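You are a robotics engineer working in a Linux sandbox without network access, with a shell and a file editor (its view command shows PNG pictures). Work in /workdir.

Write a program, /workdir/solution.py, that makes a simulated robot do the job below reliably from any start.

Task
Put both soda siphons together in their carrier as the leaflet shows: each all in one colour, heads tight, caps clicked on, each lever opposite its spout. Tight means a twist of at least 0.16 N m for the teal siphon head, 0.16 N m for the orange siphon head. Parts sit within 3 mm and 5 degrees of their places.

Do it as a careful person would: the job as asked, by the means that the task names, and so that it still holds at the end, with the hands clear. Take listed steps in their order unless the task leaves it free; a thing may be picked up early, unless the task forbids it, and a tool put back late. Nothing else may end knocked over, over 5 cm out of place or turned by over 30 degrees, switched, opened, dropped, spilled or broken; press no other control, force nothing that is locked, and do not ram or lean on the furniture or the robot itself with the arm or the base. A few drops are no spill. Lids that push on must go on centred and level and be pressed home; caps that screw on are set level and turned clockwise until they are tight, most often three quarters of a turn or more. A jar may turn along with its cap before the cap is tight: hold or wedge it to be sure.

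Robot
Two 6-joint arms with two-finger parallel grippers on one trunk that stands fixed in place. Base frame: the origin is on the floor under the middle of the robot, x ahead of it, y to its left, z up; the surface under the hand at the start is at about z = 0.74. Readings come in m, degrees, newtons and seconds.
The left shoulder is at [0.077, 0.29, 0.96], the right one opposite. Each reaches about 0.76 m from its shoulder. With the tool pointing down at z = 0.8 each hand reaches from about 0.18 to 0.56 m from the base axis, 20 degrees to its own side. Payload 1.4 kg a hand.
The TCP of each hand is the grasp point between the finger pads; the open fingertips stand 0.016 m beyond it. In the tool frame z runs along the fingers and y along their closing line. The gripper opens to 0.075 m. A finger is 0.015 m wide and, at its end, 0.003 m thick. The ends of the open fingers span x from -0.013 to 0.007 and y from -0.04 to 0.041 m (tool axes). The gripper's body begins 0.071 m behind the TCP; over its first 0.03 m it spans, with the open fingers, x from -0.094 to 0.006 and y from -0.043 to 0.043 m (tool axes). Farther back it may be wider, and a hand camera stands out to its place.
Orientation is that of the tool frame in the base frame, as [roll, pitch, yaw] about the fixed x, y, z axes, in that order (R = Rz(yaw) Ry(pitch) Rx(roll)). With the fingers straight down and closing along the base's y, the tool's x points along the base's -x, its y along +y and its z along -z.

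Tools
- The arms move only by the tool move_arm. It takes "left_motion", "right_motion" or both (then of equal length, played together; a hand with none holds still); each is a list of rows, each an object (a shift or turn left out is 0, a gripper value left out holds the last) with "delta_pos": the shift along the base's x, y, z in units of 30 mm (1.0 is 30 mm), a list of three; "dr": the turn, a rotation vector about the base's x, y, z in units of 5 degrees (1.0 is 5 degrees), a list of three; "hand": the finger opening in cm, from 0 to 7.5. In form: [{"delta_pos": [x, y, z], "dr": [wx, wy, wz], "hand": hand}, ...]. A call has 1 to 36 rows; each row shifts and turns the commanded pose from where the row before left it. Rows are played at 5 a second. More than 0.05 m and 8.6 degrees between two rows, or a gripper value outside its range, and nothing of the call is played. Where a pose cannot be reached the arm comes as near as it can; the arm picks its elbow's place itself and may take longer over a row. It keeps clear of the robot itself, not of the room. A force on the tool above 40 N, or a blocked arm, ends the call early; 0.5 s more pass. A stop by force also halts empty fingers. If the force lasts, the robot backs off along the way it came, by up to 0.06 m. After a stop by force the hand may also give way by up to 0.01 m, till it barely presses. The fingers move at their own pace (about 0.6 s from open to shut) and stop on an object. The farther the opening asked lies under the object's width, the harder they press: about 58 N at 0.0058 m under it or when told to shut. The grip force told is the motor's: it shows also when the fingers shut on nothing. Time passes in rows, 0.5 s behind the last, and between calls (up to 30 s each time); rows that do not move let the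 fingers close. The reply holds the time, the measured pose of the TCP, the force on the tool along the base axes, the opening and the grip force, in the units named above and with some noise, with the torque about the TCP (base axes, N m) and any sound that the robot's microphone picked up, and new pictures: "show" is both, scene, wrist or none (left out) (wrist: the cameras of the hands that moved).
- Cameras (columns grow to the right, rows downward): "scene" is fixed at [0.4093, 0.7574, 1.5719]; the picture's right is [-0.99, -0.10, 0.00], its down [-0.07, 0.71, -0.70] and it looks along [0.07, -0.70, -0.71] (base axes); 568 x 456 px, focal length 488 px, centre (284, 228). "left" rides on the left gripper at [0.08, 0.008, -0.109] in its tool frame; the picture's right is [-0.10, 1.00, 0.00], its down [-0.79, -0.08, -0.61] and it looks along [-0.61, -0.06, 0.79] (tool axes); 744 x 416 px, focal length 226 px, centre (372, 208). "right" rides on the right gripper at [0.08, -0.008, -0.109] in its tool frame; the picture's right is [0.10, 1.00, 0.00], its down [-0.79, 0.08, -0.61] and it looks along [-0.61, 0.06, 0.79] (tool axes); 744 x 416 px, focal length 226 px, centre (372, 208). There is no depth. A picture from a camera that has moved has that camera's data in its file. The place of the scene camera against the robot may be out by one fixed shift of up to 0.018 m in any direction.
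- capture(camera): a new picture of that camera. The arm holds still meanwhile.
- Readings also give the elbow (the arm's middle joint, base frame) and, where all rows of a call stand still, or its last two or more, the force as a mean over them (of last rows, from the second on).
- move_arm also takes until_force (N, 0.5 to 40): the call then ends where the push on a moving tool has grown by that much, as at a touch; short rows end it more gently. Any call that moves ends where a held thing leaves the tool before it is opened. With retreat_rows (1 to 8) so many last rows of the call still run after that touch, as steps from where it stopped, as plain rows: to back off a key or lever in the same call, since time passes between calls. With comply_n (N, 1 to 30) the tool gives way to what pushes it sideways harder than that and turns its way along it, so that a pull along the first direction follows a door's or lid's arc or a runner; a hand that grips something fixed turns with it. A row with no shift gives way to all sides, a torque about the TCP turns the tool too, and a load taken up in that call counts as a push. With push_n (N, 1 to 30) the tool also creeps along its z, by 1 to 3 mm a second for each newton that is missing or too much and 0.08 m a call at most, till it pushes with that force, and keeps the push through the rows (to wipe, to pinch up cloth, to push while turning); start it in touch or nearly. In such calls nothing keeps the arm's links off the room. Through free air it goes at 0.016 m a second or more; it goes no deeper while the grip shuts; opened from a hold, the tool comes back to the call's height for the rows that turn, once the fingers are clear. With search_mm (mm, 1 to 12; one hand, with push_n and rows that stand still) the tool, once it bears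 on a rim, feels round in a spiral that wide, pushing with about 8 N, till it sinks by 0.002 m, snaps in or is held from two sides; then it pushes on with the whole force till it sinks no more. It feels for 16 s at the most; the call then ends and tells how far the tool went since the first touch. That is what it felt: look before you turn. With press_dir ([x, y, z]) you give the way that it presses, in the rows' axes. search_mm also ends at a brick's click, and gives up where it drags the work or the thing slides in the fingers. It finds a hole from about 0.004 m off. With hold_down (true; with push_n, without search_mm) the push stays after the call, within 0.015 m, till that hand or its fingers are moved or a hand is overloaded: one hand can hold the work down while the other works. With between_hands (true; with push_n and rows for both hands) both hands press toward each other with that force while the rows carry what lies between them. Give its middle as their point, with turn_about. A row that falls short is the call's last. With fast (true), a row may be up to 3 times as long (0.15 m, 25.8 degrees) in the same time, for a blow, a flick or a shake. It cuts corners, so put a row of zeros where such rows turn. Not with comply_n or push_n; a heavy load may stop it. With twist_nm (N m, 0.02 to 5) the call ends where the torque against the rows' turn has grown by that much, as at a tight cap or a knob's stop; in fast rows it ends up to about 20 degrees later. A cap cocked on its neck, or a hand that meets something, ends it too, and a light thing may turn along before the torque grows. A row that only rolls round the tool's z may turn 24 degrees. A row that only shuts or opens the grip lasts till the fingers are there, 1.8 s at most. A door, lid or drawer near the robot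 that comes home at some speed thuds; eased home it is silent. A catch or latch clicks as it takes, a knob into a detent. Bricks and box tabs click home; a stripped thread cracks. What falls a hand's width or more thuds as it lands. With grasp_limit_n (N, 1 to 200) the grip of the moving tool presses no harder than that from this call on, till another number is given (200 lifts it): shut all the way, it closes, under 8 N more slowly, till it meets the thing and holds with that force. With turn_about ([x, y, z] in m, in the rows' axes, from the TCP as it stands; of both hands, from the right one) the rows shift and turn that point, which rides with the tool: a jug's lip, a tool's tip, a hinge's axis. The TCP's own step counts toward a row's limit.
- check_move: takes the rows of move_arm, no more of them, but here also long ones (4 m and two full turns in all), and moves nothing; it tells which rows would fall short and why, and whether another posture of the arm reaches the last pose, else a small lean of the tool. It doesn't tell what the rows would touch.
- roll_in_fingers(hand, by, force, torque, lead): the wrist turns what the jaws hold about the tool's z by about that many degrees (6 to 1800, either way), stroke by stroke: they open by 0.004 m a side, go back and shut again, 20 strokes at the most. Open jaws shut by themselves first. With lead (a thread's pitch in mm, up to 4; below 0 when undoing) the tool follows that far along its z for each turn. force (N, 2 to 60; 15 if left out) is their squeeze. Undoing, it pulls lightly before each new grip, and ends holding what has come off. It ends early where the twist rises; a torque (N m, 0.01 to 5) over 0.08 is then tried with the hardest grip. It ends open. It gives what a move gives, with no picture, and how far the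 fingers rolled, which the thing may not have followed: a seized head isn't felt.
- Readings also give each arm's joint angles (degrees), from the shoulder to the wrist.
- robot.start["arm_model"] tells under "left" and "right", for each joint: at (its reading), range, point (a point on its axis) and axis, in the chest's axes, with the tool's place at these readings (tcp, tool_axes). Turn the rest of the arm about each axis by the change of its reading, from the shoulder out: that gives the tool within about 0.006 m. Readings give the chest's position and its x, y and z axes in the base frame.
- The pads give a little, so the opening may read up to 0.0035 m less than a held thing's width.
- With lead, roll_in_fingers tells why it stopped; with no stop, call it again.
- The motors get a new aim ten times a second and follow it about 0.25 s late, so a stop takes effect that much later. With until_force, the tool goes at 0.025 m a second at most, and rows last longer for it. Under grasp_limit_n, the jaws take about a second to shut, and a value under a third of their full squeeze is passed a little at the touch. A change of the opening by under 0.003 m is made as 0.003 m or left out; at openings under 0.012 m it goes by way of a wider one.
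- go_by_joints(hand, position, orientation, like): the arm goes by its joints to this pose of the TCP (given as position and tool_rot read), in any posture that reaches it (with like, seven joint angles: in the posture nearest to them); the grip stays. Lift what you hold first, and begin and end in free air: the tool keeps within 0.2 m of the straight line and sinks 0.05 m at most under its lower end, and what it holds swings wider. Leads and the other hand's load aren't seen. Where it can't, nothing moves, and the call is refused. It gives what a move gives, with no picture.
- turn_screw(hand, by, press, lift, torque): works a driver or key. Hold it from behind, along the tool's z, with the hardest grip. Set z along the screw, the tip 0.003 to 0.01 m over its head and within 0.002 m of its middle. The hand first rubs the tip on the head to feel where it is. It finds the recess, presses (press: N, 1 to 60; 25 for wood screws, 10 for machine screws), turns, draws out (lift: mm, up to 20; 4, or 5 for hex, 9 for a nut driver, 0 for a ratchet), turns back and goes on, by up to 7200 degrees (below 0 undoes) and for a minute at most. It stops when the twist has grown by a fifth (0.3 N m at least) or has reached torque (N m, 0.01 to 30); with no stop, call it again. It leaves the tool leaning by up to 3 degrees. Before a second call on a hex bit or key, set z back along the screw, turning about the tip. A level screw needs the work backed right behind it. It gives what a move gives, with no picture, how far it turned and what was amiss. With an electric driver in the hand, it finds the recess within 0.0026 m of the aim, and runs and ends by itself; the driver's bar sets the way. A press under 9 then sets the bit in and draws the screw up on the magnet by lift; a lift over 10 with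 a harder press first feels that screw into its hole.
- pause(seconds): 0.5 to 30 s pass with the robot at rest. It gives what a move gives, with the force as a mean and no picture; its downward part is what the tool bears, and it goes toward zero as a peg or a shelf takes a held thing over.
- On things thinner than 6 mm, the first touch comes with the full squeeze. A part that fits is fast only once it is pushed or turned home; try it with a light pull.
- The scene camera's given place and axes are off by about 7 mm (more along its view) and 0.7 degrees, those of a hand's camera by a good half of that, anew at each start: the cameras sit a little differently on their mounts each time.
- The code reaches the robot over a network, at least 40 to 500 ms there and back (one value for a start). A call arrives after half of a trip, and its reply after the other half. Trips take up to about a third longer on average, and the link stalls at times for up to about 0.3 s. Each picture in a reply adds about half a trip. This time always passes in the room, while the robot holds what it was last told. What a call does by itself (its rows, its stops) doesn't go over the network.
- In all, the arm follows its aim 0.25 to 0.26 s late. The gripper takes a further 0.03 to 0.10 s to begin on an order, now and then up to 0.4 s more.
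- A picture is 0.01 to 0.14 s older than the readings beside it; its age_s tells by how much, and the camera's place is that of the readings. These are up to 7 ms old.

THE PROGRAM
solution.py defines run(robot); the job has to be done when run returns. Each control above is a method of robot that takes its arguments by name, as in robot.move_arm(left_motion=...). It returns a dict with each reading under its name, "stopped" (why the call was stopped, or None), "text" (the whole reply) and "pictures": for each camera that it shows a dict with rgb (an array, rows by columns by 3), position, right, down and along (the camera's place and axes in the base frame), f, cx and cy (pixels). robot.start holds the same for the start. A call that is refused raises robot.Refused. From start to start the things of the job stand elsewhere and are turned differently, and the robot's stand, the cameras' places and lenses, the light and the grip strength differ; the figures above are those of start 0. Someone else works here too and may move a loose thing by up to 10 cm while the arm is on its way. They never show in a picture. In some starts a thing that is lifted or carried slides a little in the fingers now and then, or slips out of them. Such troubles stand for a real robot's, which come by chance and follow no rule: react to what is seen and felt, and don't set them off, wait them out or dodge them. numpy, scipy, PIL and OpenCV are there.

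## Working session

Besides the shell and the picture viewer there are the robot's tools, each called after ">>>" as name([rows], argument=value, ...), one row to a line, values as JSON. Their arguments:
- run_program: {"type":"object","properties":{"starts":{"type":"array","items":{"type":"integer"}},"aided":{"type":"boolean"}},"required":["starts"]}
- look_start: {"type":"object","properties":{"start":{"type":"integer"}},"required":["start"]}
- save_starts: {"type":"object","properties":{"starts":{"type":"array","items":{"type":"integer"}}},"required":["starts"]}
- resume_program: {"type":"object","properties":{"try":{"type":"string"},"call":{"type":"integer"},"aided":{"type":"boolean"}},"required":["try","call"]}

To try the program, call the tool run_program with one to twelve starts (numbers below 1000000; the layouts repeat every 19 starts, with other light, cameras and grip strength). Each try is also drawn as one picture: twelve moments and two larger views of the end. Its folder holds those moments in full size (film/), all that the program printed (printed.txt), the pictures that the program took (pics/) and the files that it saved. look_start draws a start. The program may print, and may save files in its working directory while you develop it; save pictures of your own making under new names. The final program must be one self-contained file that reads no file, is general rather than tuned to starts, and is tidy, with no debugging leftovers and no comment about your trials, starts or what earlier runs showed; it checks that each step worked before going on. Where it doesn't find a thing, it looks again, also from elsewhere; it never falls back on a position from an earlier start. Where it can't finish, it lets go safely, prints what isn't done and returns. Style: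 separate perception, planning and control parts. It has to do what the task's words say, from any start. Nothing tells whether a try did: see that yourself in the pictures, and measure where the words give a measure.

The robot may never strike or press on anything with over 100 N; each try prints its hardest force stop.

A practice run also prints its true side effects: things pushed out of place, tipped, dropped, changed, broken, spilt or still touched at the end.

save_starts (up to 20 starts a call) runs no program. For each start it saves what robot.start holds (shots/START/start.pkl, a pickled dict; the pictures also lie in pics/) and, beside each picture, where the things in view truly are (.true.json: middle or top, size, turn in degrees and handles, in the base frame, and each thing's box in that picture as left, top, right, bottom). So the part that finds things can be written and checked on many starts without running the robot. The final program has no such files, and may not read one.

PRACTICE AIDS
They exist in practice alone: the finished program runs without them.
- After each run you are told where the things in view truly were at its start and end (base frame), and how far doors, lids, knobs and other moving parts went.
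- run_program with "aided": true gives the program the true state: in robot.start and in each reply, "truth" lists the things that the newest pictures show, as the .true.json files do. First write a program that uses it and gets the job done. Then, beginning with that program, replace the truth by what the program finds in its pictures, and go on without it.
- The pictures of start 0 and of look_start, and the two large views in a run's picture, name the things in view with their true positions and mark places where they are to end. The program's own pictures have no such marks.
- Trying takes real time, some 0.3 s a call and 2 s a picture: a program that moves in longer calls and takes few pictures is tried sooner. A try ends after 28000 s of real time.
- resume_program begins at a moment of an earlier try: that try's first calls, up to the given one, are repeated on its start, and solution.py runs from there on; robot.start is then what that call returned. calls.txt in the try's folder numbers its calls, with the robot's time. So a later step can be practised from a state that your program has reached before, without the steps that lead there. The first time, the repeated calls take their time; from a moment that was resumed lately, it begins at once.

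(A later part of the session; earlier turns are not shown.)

```bash
cd /workdir && sed -n 420,760p src/job.py
```

```text
    def offset(self):
        """Where the part is, seen from its seat."""
        return mismatch(np.eye(4), inverse(self.seat()) @ self.part.T)


class Fitter(Handler):
    """Fits parts together."""

    def call_observer(self, hand, joint):
        """Brings the other hand's camera to see the joint from the side. Returns the name of the camera that watches."""
        other, seated = self.world.other(hand), hand.readings_for(joint.tool(0))
        points = carry(joint.seat(), np.outer([0.004, 0.008, 0.012], UP) + joint.depth * UP)
        watched = self.watch(other, points, across=unit((points[0] - hand.camera.T[:3, 3]) * (1, 1, 0)),
                             also_clear=hand.bodies(seated) if np.isfinite(seated).all() else (), varied=joint.tries > 1)
        return other.side if watched else 'scene'

    def look_at_joint(self, hand, joint, observer):
        self.check_sight(hand, joint.part, joint.base)
        self.look(observer)
        if joint.part.missed and observer != 'scene':
            raise Setback(f'the {joint.part.name} has shifted in the fingers')
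        if joint.part.kind == 'tube' and any(seal.parent is joint.base and seal.lean > ASKEW for seal in self.world.seals):
            raise Setback('the seal sits askew')
        if joint.part.kind == 'cap':
            self.check_spin(joint.base, 5)
            self.check_spin(joint.part, 2, least=8 * DEG)

    def line_up(self, hand, joint, observer):
        """Holds the part square to its base, a little above the hole."""
        arm, height = self.arms[hand], joint.depth + 0.012
        arm.glide(joint.tool(height))
        for _ in range(2):
            self.look_at_joint(hand, joint, observer)
            turned = abs(joint.offset()[3:]).max()
            arm.trim(joint.tool(height), six((2 * MM, 2 * MM, 4 * MM), 1.2 * DEG), joint.part.T[:3, 3], pulses=8)
            if turned < 5 * DEG:
                break
        arm.glide(joint.tool(joint.depth + 0.006), step=0.004)

    def enter(self, hand, joint, observer):
        """Aims the part at its hole along the arc that the shoulder alone will give, then lowers it along that arc."""
        arm, part = self.arms[hand], joint.part
        tolerance = six((joint.aim, joint.aim, 1.5 * MM), (2.2 * DEG, 2.2 * DEG, 1.3 * DEG if part.kind == 'cap' else 5 * DEG))
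        for looks in range(6):
            arc = joint_twists(hand.frames(hand.reading), joint.seat(joint.depth)[:3, 3])[:3, 1]
            start, axes = pose(-unit(arc) * 3.5 * MM) @ joint.tool(joint.depth), along(np.zeros(3), arc)[:3, :3]
            if looks and abs(arm.error(start, part.T[:3, 3], tolerance, axes)[0]).max() < 1.2 + 0.2 * looks:
                break
            arm.trim(start, tolerance, part.T[:3, 3], axes, pulses=14)
            self.look_at_joint(hand, joint, observer)
        kicks = arm.kicks
        for _ in range(8):
            left = joint.offset()[2] - (joint.depth - 0.005)
            if left < 0.7 * MM:
                break
            arm.pulse(np.eye(6)[1] * min(left, 0.003) / norm(arc))
        arm.kicks = kicks  # kicks that met the base teach nothing about the joints
        if joint.depth > 0.015 or part.kind == 'cap':
            self.look_at_joint(hand, joint, observer)
        if joint.offset()[2] > joint.depth - (0.8 if part.kind == 'seal' else 2.5) * MM:
            raise Setback(f"the {part.name} doesn't go in")
        if abs(joint.offset()[5]) > 2.8 * DEG and part.kind == 'cap':
            raise Setback(f"the {part.name}'s lever isn't opposite the spout yet")

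    def push_home(self, hand, joint, observer):
        """Lowers a part that has entered, and presses it where it needs that."""
        arm, kind = self.arms[hand], joint.part.kind
        if kind == 'cap':
            arm.fingers(0, 50)
            arm.heard = ''
            for force in (18, 22, 26):
                with contextlib.suppress(Setback):
                    arm.press(force)
                joint.fast = 'snap' in arm.heard
                if joint.fast or joint.part.parent is not hand:
                    return
        elif kind == 'head':
            arm.press(5)
        elif kind == 'tube':
            arm.glide(joint.tool(joint.depth - 0.022), step=0.005, free=False)
            self.look_at_joint(hand, joint, observer)
            if joint.offset()[2] > joint.depth - 0.012 or joint.part.lean > ASKEW:
                raise Setback(f'the {joint.part.name} sticks')
        for _ in range(2):
            if joint.offset()[2] > 2.5 * MM and kind not in ('cap', 'head'):
                arm.glide(joint.tool(0), step=0.004 + 0.03 * joint.offset()[2], free=False)
        self.check_sight(hand)
        if joint.offset()[2] > 6.5 * MM:
            raise Setback(f'the {joint.part.name} stops short of its seat')

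    def confirm(self, joint, cameras):
        """Looks whether a part that is no longer held sits in its seat."""
        part, kind = joint.part, joint.part.kind
        top, seat = part.shape.skin.max(0) * UP, joint.seat()
        if self.shows_in(part, joint.base, seat @ turn('z', joint.offset()[5]), cameras):
            aside, height = norm((carry(part.T, top) - carry(joint.seat(), top))[:2]), joint.offset()[2]
            allowed = {'bottle': 5, 'cap': 0.8}.get(kind, 2.5) * MM
            joint.confirmed = aside < 3 * MM and height < allowed and part.lean < 0.7 * ASKEW
        joint.confirmed |= joint.fast
        if joint.confirmed:
            part.play = Thing.LOOSE if kind == 'seal' else Thing.SNUG
            play = 1.0 if kind in ('bottle', 'head') else 0.3
            part.expect(joint.seat(), six((play * MM, play * MM, (1.3 if kind == 'head' else 0.3) * MM), (play * DEG, play * DEG, 1)), joint.base)
        return joint.confirmed

    def fit(self, joint):
        """Brings a part to its base and puts it home."""
        part = joint.part
        joint.tries, joint.confirmed = joint.tries + 1, False
        self.review([joint.base, part])
        if part.parent is joint.base and self.confirm(joint, ()):
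            return
        for load in self.world.loads():
            if load is not part or joint.tries % 3 == 0:
                self.put_aside(load)
        self.review([part])
        hand = self.bring(part, joint.goals, joint.rises)
        for thing in (joint.base, *joint.base.supports()):
            thing.shake()
        self.check_sight(hand, part, joint.base, *joint.base.supports())
        observer = self.call_observer(hand, joint)
        self.line_up(hand, joint, observer)
        self.enter(hand, joint, observer)
        self.push_home(hand, joint, observer)
        self.release(hand, part, joint.base, Thing.LOOSE)
        self.arms[hand].clear_height = hand.T[2, 3] + 0.04
        self.rise(hand)
        if not self.confirm(joint, [hand.side, observer]):
            raise Setback(f"the {part.name} doesn't sit in its place")
        if part.kind == 'cap' and self.check_spin(part, 2) and abs(joint.offset()[5]) > 5 * DEG:
            print(f"Not done: the {part.name} has locked with its lever not quite opposite the spout")


# ======================================================================================
# The job: screwing a head on
# ======================================================================================

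class Thread:
    """A head on its bottle, and what is known of the turning so far."""
    PITCH, FOOT, SEAT = 0.003, 0.154, 0.145

    def __init__(self, joint):
        self.joint, self.head, self.bottle = joint, joint.part, joint.base
        self.turned, self.free_torques, self.hard_strokes, self.hard_turn = 0.0, [], 0, 0.0
        self.faced = False

    def height(self):
        return (inverse(self.bottle.T) @ self.head.T)[2, 3]

    def tight(self):
        """The head is down on its seat, and has gone on resisting while the bottle was pressed into its pocket."""
        return self.hard_strokes >= 2 or self.hard_turn > 500 * DEG

    def advance(self, angle):
        """Moves the head's estimate by a clockwise turn."""
        sink = np.clip(self.PITCH * angle / (2 * math.pi), 0, max(self.height() - self.SEAT, 0))
        self.head.put(self.head.T @ turn('z', -angle) @ shift(z=-sink), self.bottle)
        self.head.loosen(six((0.2 * MM, 0.2 * MM, 0.1 * MM + 0.6 * sink), 0.3 * DEG), self.head.T)
        self.bottle.loosen(six((0.7 * MM, 0.7 * MM, 0), (0.2 * DEG, 0.2 * DEG, 0)), self.bottle.T)
        self.bottle.parent.shake()
        self.turned += angle


class Step:
    def __init__(self, name, colour, done, action):
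        self.name, self.colour, self.done, self.action, self.tries = name, colour, done, action, 0


def open_steps(steps):
    """The steps that aren't done, less those whose work a later step has already covered."""
    return [step for k, step in enumerate(steps) if not any(later.done() for later in steps[k:] if later.colour == step.colour)]


class Assembler(Fitter):
    """Takes the leaflet's steps in their order."""
    TRIES, PATIENCE = 8, 4000  # for each step, and seconds for the whole job

    def swing_to(self, sweep, bearing):
        """Takes the open fingers around the head to a bearing, and shuts them on it."""
        hand, arm, head = sweep.hand, self.arms[sweep.hand], sweep.head
        now = sweep.bearing()
        if norm(hand.T[:3, 3] - sweep.tool(now)[:3, 3]) > 0.012 or not sweep.last - 0.2 < now < sweep.first + 0.2:
            self.hover(hand, sweep.tool(bearing), 0.035, Sweep.OPEN + 0.01)
            self.check_sight(hand, head)
            arm.trim(sweep.tool(bearing, 0.035), six((3 * MM, 3 * MM, 12 * MM), 4 * DEG), pulses=5)
            arm.glide(sweep.tool(bearing, 0.003))
        else:
            arm.reset_command()
            way = eased(3 + int(abs(bearing - now) / (6 * DEG)))
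            arm.run(hand.readings_for(sweep.tool(now + (bearing - now) * way, 0.001 + 0.005 * np.sin(math.pi * way) ** 0.5)))
        self.check_sight(hand, head, head.parent)
        arm.trim(sweep.tool(bearing), six((1.5 * MM, 1.5 * MM, 1.2 * MM), (2.5 * DEG, 2.5 * DEG, 5 * DEG)))
        arm.fingers(0, 40)
        if not 22 * MM < hand.gap < 36 * MM:
            raise Setback(f'the fingers missed the {head.name}')

    def stroke(self, thread, sweep, angle, push, exactly=False):
        """Turns the head clockwise by an angle while pushing down. Returns the torque about the upright at the end."""
        hand, arm = sweep.hand, self.arms[sweep.hand]
        leeway = np.clip((sweep.first - sweep.last - abs(angle)) / 2, 0, 12 * DEG)  # at some bearings, the shutting fingers turn the head
        self.swing_to(sweep, (sweep.first + sweep.last + angle) / 2 + self.world.chance.uniform(-leeway, leeway))
        start, way = sweep.bearing(), eased(4 + int(abs(angle) / (5 * DEG)))
        end = np.clip(start - angle, sweep.last - 2 * DEG, sweep.first + 2 * DEG)
        rows = np.arange(len(way))
        pushes = np.minimum(push * np.minimum((rows + 1) / 4, 1), 10 + 2.5 * rows[::-1])
        try:
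            torque = arm.bear_down(hand.readings_for(sweep.tool(start + (end - start) * way)), pushes)
            if exactly:
                arm.trim(sweep.tool(end), six(2 * MM, (2.5 * DEG, 2.5 * DEG, DEG)), pulses=5)
        finally:
            thread.advance(start - sweep.bearing())
        arm.fingers(Sweep.OPEN)
        return torque

    def sweep_for(self, thread):
        self.review([thread.head])
        sweep = find_sweep(self.world, thread.head)
        if sweep is None:
            raise Setback(f'no hand can turn the {thread.head.name}')
        other = self.world.other(sweep.hand)
        postures = sweep.hand.readings_for(sweep.tool(np.linspace(sweep.first, sweep.last, 9)))
        if clearance(sweep.hand, postures, Sweep.OPEN, other.bodies()).min() < 0.035:
            self.park(other)
        return sweep

    def tighten(self, thread):
        """Screws the head down stroke by stroke. Pushing down wedges the bottle against turning along."""
        sweep = self.sweep_for(thread)
        while not thread.tight():
            thread.joint.fast = thread.height() < thread.FOOT - 1.5 * MM
            if thread.turned > 500 * DEG and not thread.joint.fast:
                thread.turned, thread.joint.confirmed = 0.0, False
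                raise Setback(f"the {thread.head.name}'s thread doesn't take")
            if thread.turned > 2200 * DEG:
                raise Setback(f"the {thread.head.name} doesn't get tight")
            hard, before = thread.height() < thread.SEAT + 1.5 * MM or thread.turned > 1150 * DEG, thread.turned
            torque = self.stroke(thread, sweep, sweep.first - sweep.last, 20 if hard else 8)
            if not hard:
                thread.free_torques.append(torque)
            elif thread.height() < thread.SEAT + 1.2 * MM:
                thread.hard_turn += thread.turned - before
                thread.hard_strokes += torque > np.median(thread.free_torques or [0.1]) + 0.08
        thread.joint.place = shift(z=thread.SEAT)
        thread.head.expect(thread.joint.seat(), six(0.3 * MM, (0.3 * DEG, 0.3 * DEG, 1)), thread.bottle)

    def face_front(self, thread):
        """Turns the tight head on, with its bottle, till the spout points to the carrier's front."""
        head, carrier = thread.head, self.world.carrier
        for rounds_left in range(6, -1, -1):
            for hand in self.arms:
                self.rise(hand)
            self.read_spin(head)
            ahead = wrap(heading(head.T[:2, 0]) - heading(carrier.T[:2, 0] * -np.sign(carrier.T[0, 0])))
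            if abs(ahead) < 3 * DEG or not rounds_left:
                break
            angle, sweep = (ahead + 25 * DEG) % (2 * math.pi) - 25 * DEG, self.sweep_for(thread)
            for strokes in range(math.ceil(abs(angle) / (sweep.first - sweep.last)), 0, -1):
                before = thread.turned
                self.stroke(thread, sweep, angle / strokes, 2, exactly=strokes == 1)
                angle -= thread.turned - before
        thread.faced = True

    def clear_the_way(self):
        """Moves those parts elsewhere that would be hard to get at once the siphons stand in the carrier."""
        world = self.world
        siphons = [(part.shape, world.carrier.T @ shift(0, y, POCKET_FLOOR + z), 0) for y in (POCKET_Y, -POCKET_Y)
                   for part, z in ((world.bottles[0], 0), (world.heads[0], Thread.SEAT))]
        for part in (*world.seals, *world.heads, *world.pins, *world.caps):
            for _ in range(4):
                for load in world.loads():
                    self.put_aside(load)
                self.review([part])
                leg = any_take(world, part, siphons)
                if leg is not None and not leg.shaky:
                    break
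                self.take_anyhow(part)

    def steps(self):
        """The leaflet's steps: what each is called, which siphon it is for, a test of whether it is done, and the action."""
        world = self.world
        seals, tubes, pins = (sorted(pair, key=lambda part: -part.T[1, 3]) for pair in (world.seals, world.tubes, world.pins))
        side = np.sign(world.carrier.T[1, 1])
        joints = ([Joint(bottle, world.carrier, shift(0, side * y, POCKET_FLOOR), 33, 63, 0.8) for bottle, y in zip(world.bottles, (POCKET_Y, -POCKET_Y))]
                  + [Joint(*pair, shift(z=0.148), 7, 35, 0.35) for pair in zip(seals, world.bottles)]
                  + [Joint(*pair, shift(z=0.033), 130, 155, 0.4) for pair in zip(tubes, world.bottles)]
                  + [Joint(*pair, shift(z=Thread.FOOT), 9, 50, 0.45) for pair in zip(world.heads, world.bottles)]
                  + [Joint(*pair, shift(z=0.036), 20, 45, 0.35) for pair in zip(pins, world.heads)]
                  + [Joint(*pair, shift(z=0.0463), 9.5, 45, 0.35) for pair in zip(world.caps, world.heads)])
        steps = []
        for k, joint in enumerate(joints):
            colour = world.bottles[k % 2].colour
            steps.append(Step(f'fitting the {joint.part.kind}', colour, joint.made, functools.partial(self.fit, joint)))
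            if joint.part.kind == 'head':
                thread = Thread(joint)
                steps += [Step('tightening the head', colour, thread.tight, functools.partial(self.tighten, thread)),
                          Step('turning the spout to the front', colour, lambda thread=thread: thread.faced, functools.partial(self.face_front, thread))]
        return steps

    def attempt(self, action, recovering):
        """Returns whether an action went through without a setback."""
        try:
            if recovering:
                self.recover()
            action()
            return True
        except (Setback, ValueError) as setback:
            print(f'Setback: {setback}')
            return False

    def leave(self):
        """Puts down what is still held, and takes the hands clear."""
        for hand in self.arms:
            self.rise(hand)
        for load in self.world.loads():
            self.put_aside(load)
        for hand in self.arms:
            self.park(hand)

    def work(self):
        went_well = any(self.attempt(self.survey, k > 0) for k in range(3))
        went_well = any(self.attempt(self.clear_the_way, k > 0 or not went_well) for k in range(3))
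        steps = self.steps()
        while (step := next(iter(open_steps(steps)), None)) and step.tries < self.TRIES and self.world.clock < self.PATIENCE:
            step.tries += 1
            went_well = self.attempt(step.action, not went_well)
        any(self.attempt(self.leave, k > 0 or not went_well) for k in range(3))
        for step in open_steps(steps):
            print(f'Not done: {step.name} of the {step.colour} siphon')


def run(robot):
    Assembler(robot).work()
```

```bash
cd /workdir && cat src/world.py
```

```text
# ======================================================================================
# Perception: the joint estimate
# ======================================================================================

class Belief:
    """Small corrections x to all frames and to the arms' readings, with their joint covariance P."""

    def __init__(self):
        self.x, self.P = np.zeros(0), np.zeros((0, 0))

    def add(self, spreads, means=0.0):
        slot = slice(len(self.x), len(self.x) + len(spreads))
        self.x, self.P = np.append(self.x, np.zeros(len(spreads)) + means), np.pad(self.P, (0, len(spreads)))
        self.P[slot, slot] = np.diag(np.square(spreads))
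        return slot

    def weigh(self, prior, J, info, pull):
        """One Gauss-Newton step from `prior` with evidence on J x. Returns the covariance that would follow."""
        PJ = self.P @ J.T
        gain = np.linalg.solve((np.eye(len(J)) + info @ J @ PJ).T, PJ.T).T
        self.x = prior + gain @ (pull + info @ J @ (self.x - prior))
        P = self.P - gain @ info @ PJ.T
        return (P + P.T) / 2

    def observe(self, J, miss, spread):
        info = np.diag(1 / np.square(spread))
        self.P = self.weigh(self.x, J, info, info @ miss)

    def rewrite(self, slot, rows):
        """The corrections in a slot become the given mix of all the old ones."""
        self.P[slot] = rows @ self.P
        self.P[:, slot] = self.P @ rows.T


def six(shifts, turns):
    return np.r_[np.broadcast_to(shifts, 3), np.broadcast_to(turns, 3)]


class Frame:
    """A pose that is known only roughly, and rides on a parent frame or on the base."""

    def __init__(self, belief, local=np.eye(4), spread=np.zeros(6), parent=None):
        self.belief, self.local, self.parent = belief, local, parent
        self.slot = belief.add(spread)

    @property
    def T(self):
        own = self.local @ displacement(self.belief.x[self.slot])
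        return own if self.parent is None else self.parent.T @ own

    def jacobian(self):
        """The frame's twist in the base frame for each unit of the belief's corrections."""
        J = np.zeros((6, len(self.belief.x))) if self.parent is None else self.parent.jacobian()
        J[:, self.slot] += adjoint(self.T)
        return J

    def against(self, other, point):
        """The same for a point of this frame, less that of another frame."""
        return adjoint(pose(-point)) @ (self.jacobian() - (0 if other is None else other.jacobian()))

    def doubt(self, other, point):
        """The spread of the frame's pose against another frame, along the base's axes."""
        J = self.against(other, point)
        return np.sqrt(abs(((J @ self.belief.P) * J).sum(1)))

    def put(self, T, parent=None):
        """Gives the frame a new mean pose and parent; what is known of its error stays."""
        self.parent, self.local = parent, T if parent is None else inverse(parent.T) @ T
        self.belief.x[self.slot] = 0

    def take_over(self, frame, parent=None):
        """Takes a frame's present pose and error, and from now on rides on `parent`."""
        J = frame.against(parent, np.zeros(3))
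        self.put(frame.T, parent)
        self.belief.rewrite(self.slot, adjoint(inverse(self.T)) @ J)

    def rides_on(self, other):
        return self.parent is not None and (self.parent is other or self.parent.rides_on(other))


class Thing(Frame):
    """A part or fixture. Its play is how it can shift and turn unseen: along the base's axes, or a holding tool's."""
    SLIDES, LOOSE, SNUG = six((MM, MM, 0), (0, 0, 1.5 * DEG)), six(MM, 2 * DEG), six((0.2 * MM, 0.2 * MM, 0.05 * MM), 0.1 * DEG)
    IN_GRIP = six((MM, 0.15 * MM, MM), (0.5 * DEG, 2 * DEG, 0.5 * DEG))

    def __init__(self, belief, kind, colour):
        super().__init__(belief)
        self.kind, self.colour, self.shape = kind, colour, part_shape(kind, colour)
        self.name, self.play = f'{colour} {kind}', self.SLIDES
        self.found = False  # its pose is known
        self.missed = False  # the last good look didn't show it there
        self.upset = False  # it may rest in an unusual way
        self.firm = False  # it was last taken with a hold that will do for fitting it
        self.berths = []  # the holes that it may have dropped into: each a thing, and a pose on that

    @property
    def middle(self):
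        return carry(self.T, self.shape.middle)

    @property
    def lean(self):
        return angle_between(self.T[:3, 2], UP)

    def attach(self, parent, play):
        """From now on the thing rides on another frame, or on the base."""
        self.take_over(self, parent)
        self.play = play

    def reset(self, T, spread, play, parent=None, camera=None):
        """Starts afresh with the thing at T. If a camera saw it there on the table, it shares that camera's error."""
        self.put(T, parent)
        J = np.zeros((6, len(self.belief.x)))
        if camera is not None:
            ray, seen = T[:3, 3] - camera.T[:3, 3], camera.against(None, T[:3, 3])
            J[:3], J[5] = seen[:3] - np.outer(ray / min(ray[2], -0.3 * norm(ray)), seen[2]), seen[5]
            J[2] = 0
        self.belief.rewrite(self.slot, adjoint(pose(R=T[:3, :3].T)) @ J)
        self.loosen(spread)
        self.found, self.missed, self.play = True, False, play

    def loosen(self, spread, pivot=None):
        """Adds to the error, along the axes of the pose `pivot` and about its origin. Spin is tracked only on the table."""
        A = adjoint(inverse(self.T) @ (pose(self.middle) if pivot is None else pivot))
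        A[5] *= self.kind not in ROUND and self.parent is None
        self.belief.P[self.slot, self.slot] += (A * np.square(spread)) @ A.T

    def shake(self, amount=1.0):
        """Allows for so much of its play."""
        self.loosen(amount * self.play, self.parent.T if isinstance(self.parent, Hand) else None)

    def lose(self):
        self.attach(None, self.SLIDES)
        self.found, self.upset = False, True

    def supports(self):
        """The things under this one, from the top down."""
        return [self.parent, *self.parent.supports()] if isinstance(self.parent, Thing) else []

    def expect(self, T, spread, frame=None):
        """Takes as evidence that the thing lies at T, a pose that rides on `frame`."""
        self.belief.observe(self.against(frame, T[:3, 3]), mismatch(self.T, T), spread)


class Hand(Frame):
    """Where a tool truly is: the readings, with offsets, give and backlash in the joints, and some wobble."""
    WOBBLE, BACKLASH = six(0.5 * MM, 0.1 * DEG), 0.15 * DEG
    # For each joint: a fixed offset, give under the arm's weight, slack taken up by weight, and by the last move.
    TYPICAL = np.array([[0, 0, 0, 0, 0, 0], [0, .05, .1, .2, .3, 0], [0, 0, 0, 0, .08, .16], [-.14, -.06, -.02, -.02, -.06, -.06]]) * DEG
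    SPREADS = np.array([[1, 1, 1.5, 2.5, 2.5, 2.5], [0, .03, .08, .2, .3, 0], [0, 0, 0, .1, .05, .05], [.05] * 6]) * DEG
    JOINT_SIGNS = {'left': (-1, 1, 1, 1, 1, 1), 'right': (1, 1, 1, 1, -1, -1)}

    def __init__(self, belief, side, reply):
        self.side, self.name = side, f'{side} hand'
        self.foot = Frame(belief, pose(FEET[side]), six(8 * MM, DEG))
        self.errors = belief.add(self.SPREADS.ravel(), self.TYPICAL.ravel())
        self.belief, self.parent, self.slot = belief, self.foot, belief.add(self.WOBBLE)
        self.gap, self.last_way = reply[f'{side}_finger_gap'], np.zeros(6)
        self.take(self.joints_in(reply))
        read = pose(FEET[side]) @ forward(self.reading)
        self.camera = Frame(belief, inverse(read) @ camera_pose(reply['pictures'][side]), six((3 * MM, 3 * MM, 5 * MM), 0.4 * DEG), self)
        self.fingers = [Finger(self, sign) for sign in FINGERS]
        belief.observe(self.against(None, read[:3, 3])[:3], np.zeros(3), np.full(3, 8 * MM))

    def joints_in(self, reply):
        """The joint readings, refined by the reading of the tool's pose."""
        q = (np.delete(reply[f'{self.side}_joint angles'], 2) - (0, 0, 0, 0, 90, 0)) * self.JOINT_SIGNS[self.side] * DEG
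        R = Rotation.from_euler('xyz', reply[f'{self.side}_tool_rot'], degrees=True).as_matrix()
        T, frames = pose(np.subtract(reply[f'{self.side}_position'], FEET[self.side]), R), joint_frames(q)
        weights = six(DEG / MM, 1)
        J = joint_twists(frames, T[:3, 3]) * weights[:, None]
        return q + np.linalg.solve(J.T @ J + np.eye(6), J.T @ (weights * mismatch(frames[6], T)))

    def causes_at(self, q):
        torques = weight_torques(q)
        return np.array([np.ones(6), torques, np.tanh(torques / 0.05), self.last_way])

    def take(self, reading):
        self.reading, self.causes = reading, self.causes_at(reading)

    def offsets(self, causes):
        return (causes * self.belief.x[self.errors].reshape(4, 6)).sum(0)

    def follow(self, reply, path=None):
        """Takes in new readings, after a move along `path` or after holding still."""
        self.gap, reading = reply[f'{self.side}_finger_gap'], self.joints_in(reply)
        travel = abs(reading - self.reading).max()
        if path is None and travel < 0.15 * DEG:
            return
        q = self.reading
        for later in [] if path is None else path:
            later = np.where(abs(later - reading) > DEG, later, q)
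            self.last_way, q = np.clip(self.last_way + (later - q) / self.BACKLASH, -1, 1), later
        self.last_way = np.clip(self.last_way + (reading - q) / self.BACKLASH, -1, 1)
        self.take(reading)
        self.forget_wobble(0.96 * math.exp(-travel / (8 * DEG)))

    def forget_wobble(self, kept):
        self.belief.x[self.slot] *= kept
        self.belief.rewrite(self.slot, kept * np.eye(len(self.belief.x))[self.slot])
        self.belief.P[self.slot, self.slot] += (1 - kept ** 2) * np.diag(self.WOBBLE ** 2)

    @property
    def joints(self):
        return self.reading + self.offsets(self.causes)

    @property
    def local(self):
        return forward(self.joints)

    def frames(self, readings):
        """The true frames of the joints and the tool at other readings."""
        return self.foot.T @ joint_frames(readings + self.offsets(self.causes))

    def readings_for(self, tools):
        """The readings at which the tool truly is at these poses, or NaN."""
        return joints_for(inverse(self.foot.T) @ tools @ displacement(-self.belief.x[self.slot])) - self.offsets(self.causes)

    def jacobian(self):
        J = super().jacobian()
        J[:, self.errors] += np.tile(joint_twists(self.frames(self.reading), np.zeros(3)), 4) * self.causes.ravel()
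        return J

    def bodies(self, reading=None):
        """The arm's own (shape, pose, margin), as it may hide things or be in the way."""
        frames = self.frames(self.reading if reading is None else reading)
        T = frames[6] @ displacement(self.belief.x[self.slot])
        return ([(shape, T @ shift(y=sign * self.gap / 2), 1.5 * MM) for sign, shape in FINGERS.items()]
                + [(PALM, T, 3 * MM), (CAMERA_BODY, T, 3 * MM)] + [(shape, frames[joint], 8 * MM) for joint, shape in LINKS])


class Finger:
    """An empty finger, whose outline tells how the camera sits on the hand."""

    def __init__(self, hand, sign):
        self.hand, self.sign, self.shape, self.jacobian = hand, sign, FINGERS[sign], hand.jacobian

    @property
    def T(self):
        return self.hand.T @ shift(y=self.sign * self.hand.gap / 2)


class Sighting:
    """What one view tells of one thing."""
    POINT_NOISE, EDGE_BIAS, SHAPE_ERROR = 0.3, 0.2, six(0.12 * MM, 0.15 * DEG)

    def __init__(self, view, thing):
        self.view, self.thing = view, thing
        self.outline = outline = Outline(view, thing.shape, thing.T)
        self.foreshortened = False  # a tube's swing between the fingers hardly shows in their own camera
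        if isinstance(thing, Thing) and thing.parent is not None:
            outline.keep(outline.colours != 'steel')
            self.foreshortened = thing.kind == 'tube' and thing.parent.name == f'{view.name} hand'
        if isinstance(thing, Finger) and len(outline):
            backdrop = sample(view.light, outline.across(np.array([10.0])))[:, 0]
            outline.keep(outline.rim & (outline.local[:, 2] > -0.044) & (backdrop > 110))

    def seek(self, P, narrowing):
        """Looks for the outline as far off as it may be. Returns the widest reach, in pixels."""
        outline, T = self.outline, self.thing.T
        outline.pixels = self.view.project(carry(T, outline.local))[0]
        self.J = self.thing.jacobian() - self.view.camera.jacobian()
        slopes = outline.slopes(self.view, T)[1]
        spreads = np.sqrt(abs(((slopes @ (self.J @ P @ self.J.T)) * slopes).sum(1)))
        self.reach = np.clip(np.minimum(3 * spreads + 1, 18) * narrowing, 1.8, None)
        self.offsets, self.clear = outline.seek_edge(self.view, self.reach)
        wide = (self.reach > 5) & ~np.isin(outline.colours, GREYS)
        if wide.any():
            offsets, clear = outline.seek_colour(self.view, self.reach)
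            self.offsets[wide], self.clear[wide] = offsets[wide], clear[wide]
        return self.reach.max()

    def evidence(self, sharpness):
        """Information on the thing's twist against the camera, and the pull on it, less what may be bias."""
        T = self.thing.T
        moved, slopes = self.outline.slopes(self.view, T)
        self.misses = self.offsets - moved
        weights = self.clear / (1 + (self.misses * sharpness / self.reach) ** 2) ** 2
        weights *= min(1, self.outline.spacing / 4) / (self.POINT_NOISE * np.maximum(1, self.reach / 3)) ** 2
        A = np.column_stack([slopes, self.outline.rim])
        bias = np.diag([0] * 6 + [self.EDGE_BIAS])
        bias[:6, :6] = adjoint(pose(carry(T, self.outline.local.mean(0)))) * self.SHAPE_ERROR
        if self.foreshortened:
            bias = np.column_stack([bias, np.append(adjoint(self.thing.parent.T)[:, 4] * 10 * DEG, 0)])
        info, pull = A.T @ (A * weights[:, None]), A.T @ (weights * self.misses)
        lessen = np.linalg.inv(np.eye(7) + info @ bias @ bias.T)
        return (lessen @ info)[:6, :6], (lessen @ pull)[:6]

    def judge(self):
        """How long the visible rim is, and how much of it has the right colour inside and an edge on it."""
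        outline = self.outline
        main = outline.rim & (outline.colours != 'steel')
        self.length = main.sum() * outline.spacing
        inside = outline.within(self.view, np.array([-3.5, -1.5, 0.5])).max(1) > 0.4
        self.coloured = inside[main].mean() if main.any() else 0
        depths = self.view.project(carry(self.thing.T, outline.local))[1]
        self.edged = ((self.clear > 0.1) & (abs(self.misses) < 0.6 + 0.3 * MM * self.view.f / depths))[main].mean() if main.any() else 0
        self.telling = self.length > 45
        self.agrees = self.coloured > 0.55 and self.edged > 0.3
        self.proves = self.agrees and self.length > 20 and (self.edged > 0.5 or outline.colours[0] not in GREYS)

    def betters(self, other):
        """Whether clearly more of the rim lies on edges than in another fit, and not just because less of it is in view."""
        return self.edged > max(other.edged + 0.2, 0.55) and self.edged * self.length > 1.15 * other.edged * other.length


class World:
    """All that is believed about the things and the hands, and the latest views of them."""
    MEMORY = 14

    def __init__(self, reply):
        self.belief = belief = Belief()
        self.hands = {side: Hand(belief, side, reply) for side in FEET}
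        self.cameras = {side: hand.camera for side, hand in self.hands.items()}
        self.cameras['scene'] = Frame(belief, camera_pose(reply['pictures']['scene']), six(14 * MM, 0.6 * DEG))
        self.balances = {name: grey_balance(reply['pictures'][name]) for name in self.cameras}
        self.clock, self.chance = reply['clock'], np.random.default_rng(0)
        self.table_edge = -0.47  # the y of the table's right edge, behind which stands a wall; near till it is seen
        self.views, self.spare_frames = [], [Frame(belief) for _ in range(self.MEMORY)]
        self.leaflet, self.carrier, self.stand = (Thing(belief, *pair) for pair in
                                                  (('leaflet', 'paper'), ('carrier', 'wood'), ('stand', 'brown')))
        self.bottles, self.heads, self.caps = ([Thing(belief, kind, colour) for colour in ('teal', 'orange')]
                                               for kind in ('bottle', 'head', 'cap'))
        self.seals, self.pins, self.tubes = ([Thing(belief, *pair) for _ in range(2)] for pair in
                                             (('seal', 'red'), ('pin', 'brass'), ('tube', 'white')))
        self.things = [self.leaflet, self.carrier, *self.bottles, self.stand, *self.tubes, *self.heads, *self.caps,
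                       *self.seals, *self.pins]
        for tube, sign in zip(self.tubes, (1, -1)):
            tube.berths.append((self.stand, shift(sign * STAND_HOLE, 0, STAND_FLOOR)))
        self.first_guess = belief.x.copy(), belief.P.copy()

    def known(self):
        return [thing for thing in self.things if thing.found and all(support.found for support in thing.supports())]

    def other(self, hand):
        return next(other for other in self.hands.values() if other is not hand)

    def load_of(self, hand):
        return next((thing for thing in self.known() if thing.parent is hand), None)

    def loads(self):
        return [thing for thing in self.known() if isinstance(thing.parent, Hand)]

    def view_of(self, name, picture):
        return View(name, picture, self.cameras[name], self.balances[name])

    def robot_bodies(self, view):
        if view.robot_cover is not None:
            return view.robot_bodies
        return [body for side, hand in self.hands.items() for body in hand.bodies()
                if side != view.name or body[0] in (PALM, *FINGERS.values())]

    def remember(self, view):
        """Notes with a view where the camera and the robot were, so that it can be searched later."""
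        frame = self.spare_frames.pop() if self.spare_frames else self.views.pop(0).camera
        frame.take_over(view.camera)
        view.camera, view.T, view.robot_bodies = frame, frame.T, self.robot_bodies(view)
        view.hands = {hand: (hand.reading, hand.causes, hand.gap) for hand in self.hands.values()}
        view.robot_cover = np.zeros(view.size[::-1], np.uint8)
        for shape, T, _ in view.robot_bodies:
            view.paint(view.robot_cover, shape.solids, T)
        self.views.append(view)

    def sightings(self, view, things):
        sightings = [Sighting(view, thing) for thing in things]
        bodies = [(thing.shape, thing.T, MM) for thing in self.known()] + self.robot_bodies(view)
        if any(isinstance(thing, Finger) for thing in things):
            bodies = [(shape, T, 0) for shape, T, _ in bodies]
        drop_hidden(view, [sighting.outline for sighting in sightings], bodies)
        return [sighting for sighting in sightings if len(sighting.outline) > 5]

    def fit(self, view, things, prior=None):
        """Moves the belief till the outlines of the things lie on the picture's edges."""
        belief = self.belief
        prior = belief.x.copy() if prior is None else prior
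        narrowing, reach, sightings = 1.0, math.inf, []
        while reach > 1.8:
            view.T = view.camera.T
            if reach > 4:
                sightings = self.sightings(view, things)
            if not sightings:
                return {}
            reach = max(sighting.seek(belief.P, narrowing) for sighting in sightings)
            narrowing *= 0.55
            J = np.vstack([sighting.J for sighting in sightings])
            for sharpness in (1.5, 2.5, 3):
                infos, pulls = zip(*(sighting.evidence(sharpness) for sighting in sightings))
                P = belief.weigh(prior, J, block_diag(*infos), np.concatenate(pulls))
                view.T = view.camera.T
        belief.P = P
        for sighting in sightings:
            sighting.judge()
        return {sighting.thing: sighting for sighting in sightings}

    def aim(self, view, things):
        """Fits a camera whose direction is still rough: first tries turns of it for the best overlap of colours."""
        prior = self.belief.x.copy()
        steps = np.arange(-10, 10.1, 1.25) * DEG
        turns = np.array(list(itertools.product(steps, steps, steps[::4] * 0.8)))
        scores = np.zeros(len(turns))
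        view.T = view.camera.T
        for thing in things:
            points = carry(thing.T, thing.shape.skin[::len(thing.shape.skin) // 60])
            seen = carry(pose(R=Rotation.from_rotvec(-turns).as_matrix()) @ inverse(view.T), points)
            pixels = view.centre + view.f * seen[..., :2] / np.maximum(seen[..., 2:], 1e-3)
            blurred = cv2.GaussianBlur(view.masks[thing.colour], (0, 0), 2)
            scores += (sample(blurred, pixels) / 255 * view.shows(pixels, seen[..., 2])).sum(1) * (thing.colour not in GREYS)
        best = turns[np.argmax(scores - 0.03 * (norm(turns, axis=1) / DEG) ** 2)]
        info = np.eye(3) / (0.3 * DEG) ** 2
        self.belief.weigh(prior, view.camera.jacobian()[3:], info, info @ view.T[:3, :3] @ best)
        return self.fit(view, things, prior)

    def track(self, view):
        """Fits a view. A thing that fits badly may have shifted; one that isn't there is left out and marked as missed."""
        belief = self.belief
        things = [thing for thing in self.known() if thing is not self.leaflet]
        fit = self.aim if view.camera.doubt(self.cameras['scene'], view.T[:3, 3])[3:].max() > DEG else self.fit
        x, P = belief.x.copy(), belief.P.copy()

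        def attempt(shifted, absent):
            belief.x, belief.P = x.copy(), P.copy()
            for thing in shifted:
                thing.shake(5)
            return fit(view, [thing for thing in things if thing not in absent])

        first = attempt([], [])
        doubtful = [thing for thing, sighting in first.items() if sighting.telling and sighting.edged < 0.65]
        second = attempt(doubtful, []) if doubtful else {}
        shifted = [thing for thing in doubtful if thing in second and second[thing].betters(first[thing])]
        best = {thing: second[thing] if thing in shifted else first[thing] for thing in first}
        absent = [thing for thing, sighting in best.items() if not sighting.agrees]
        for thing, sighting in best.items():
            if sighting.telling:
                by_edges = thing.parent is None or thing.colour in GREYS and not thing.supports()
                thing.missed = not sighting.agrees if by_edges else sighting.coloured < 0.45
        return attempt(shifted, absent) if doubtful or absent else first

    def take_in(self, view, with_fingers=False):
        if with_fingers and view.name in self.hands:
            self.fit(view, self.hands[view.name].fingers)
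        sightings = self.track(view)
        self.remember(view)
        return sightings

    def go_over(self):
        """Fits the latest views anew, starting from the present estimate, so that no early mistake lingers in it."""
        belief, views, (x, P) = self.belief, self.views, self.first_guess
        self.views, self.spare_frames = [], self.spare_frames + [view.camera for view in views]
        belief.P, pull = P.copy(), np.linalg.pinv(P) @ (x - belief.x)
        for thing in self.known():
            thing.shake(8)
        for view in views:
            for hand, state in view.hands.items():
                hand.reading, hand.causes, hand.gap = state
                hand.forget_wobble(0)
            view.camera, view.robot_cover = self.cameras[view.name], None
            self.take_in(view, with_fingers=True)
        belief.x += belief.P @ pull
```

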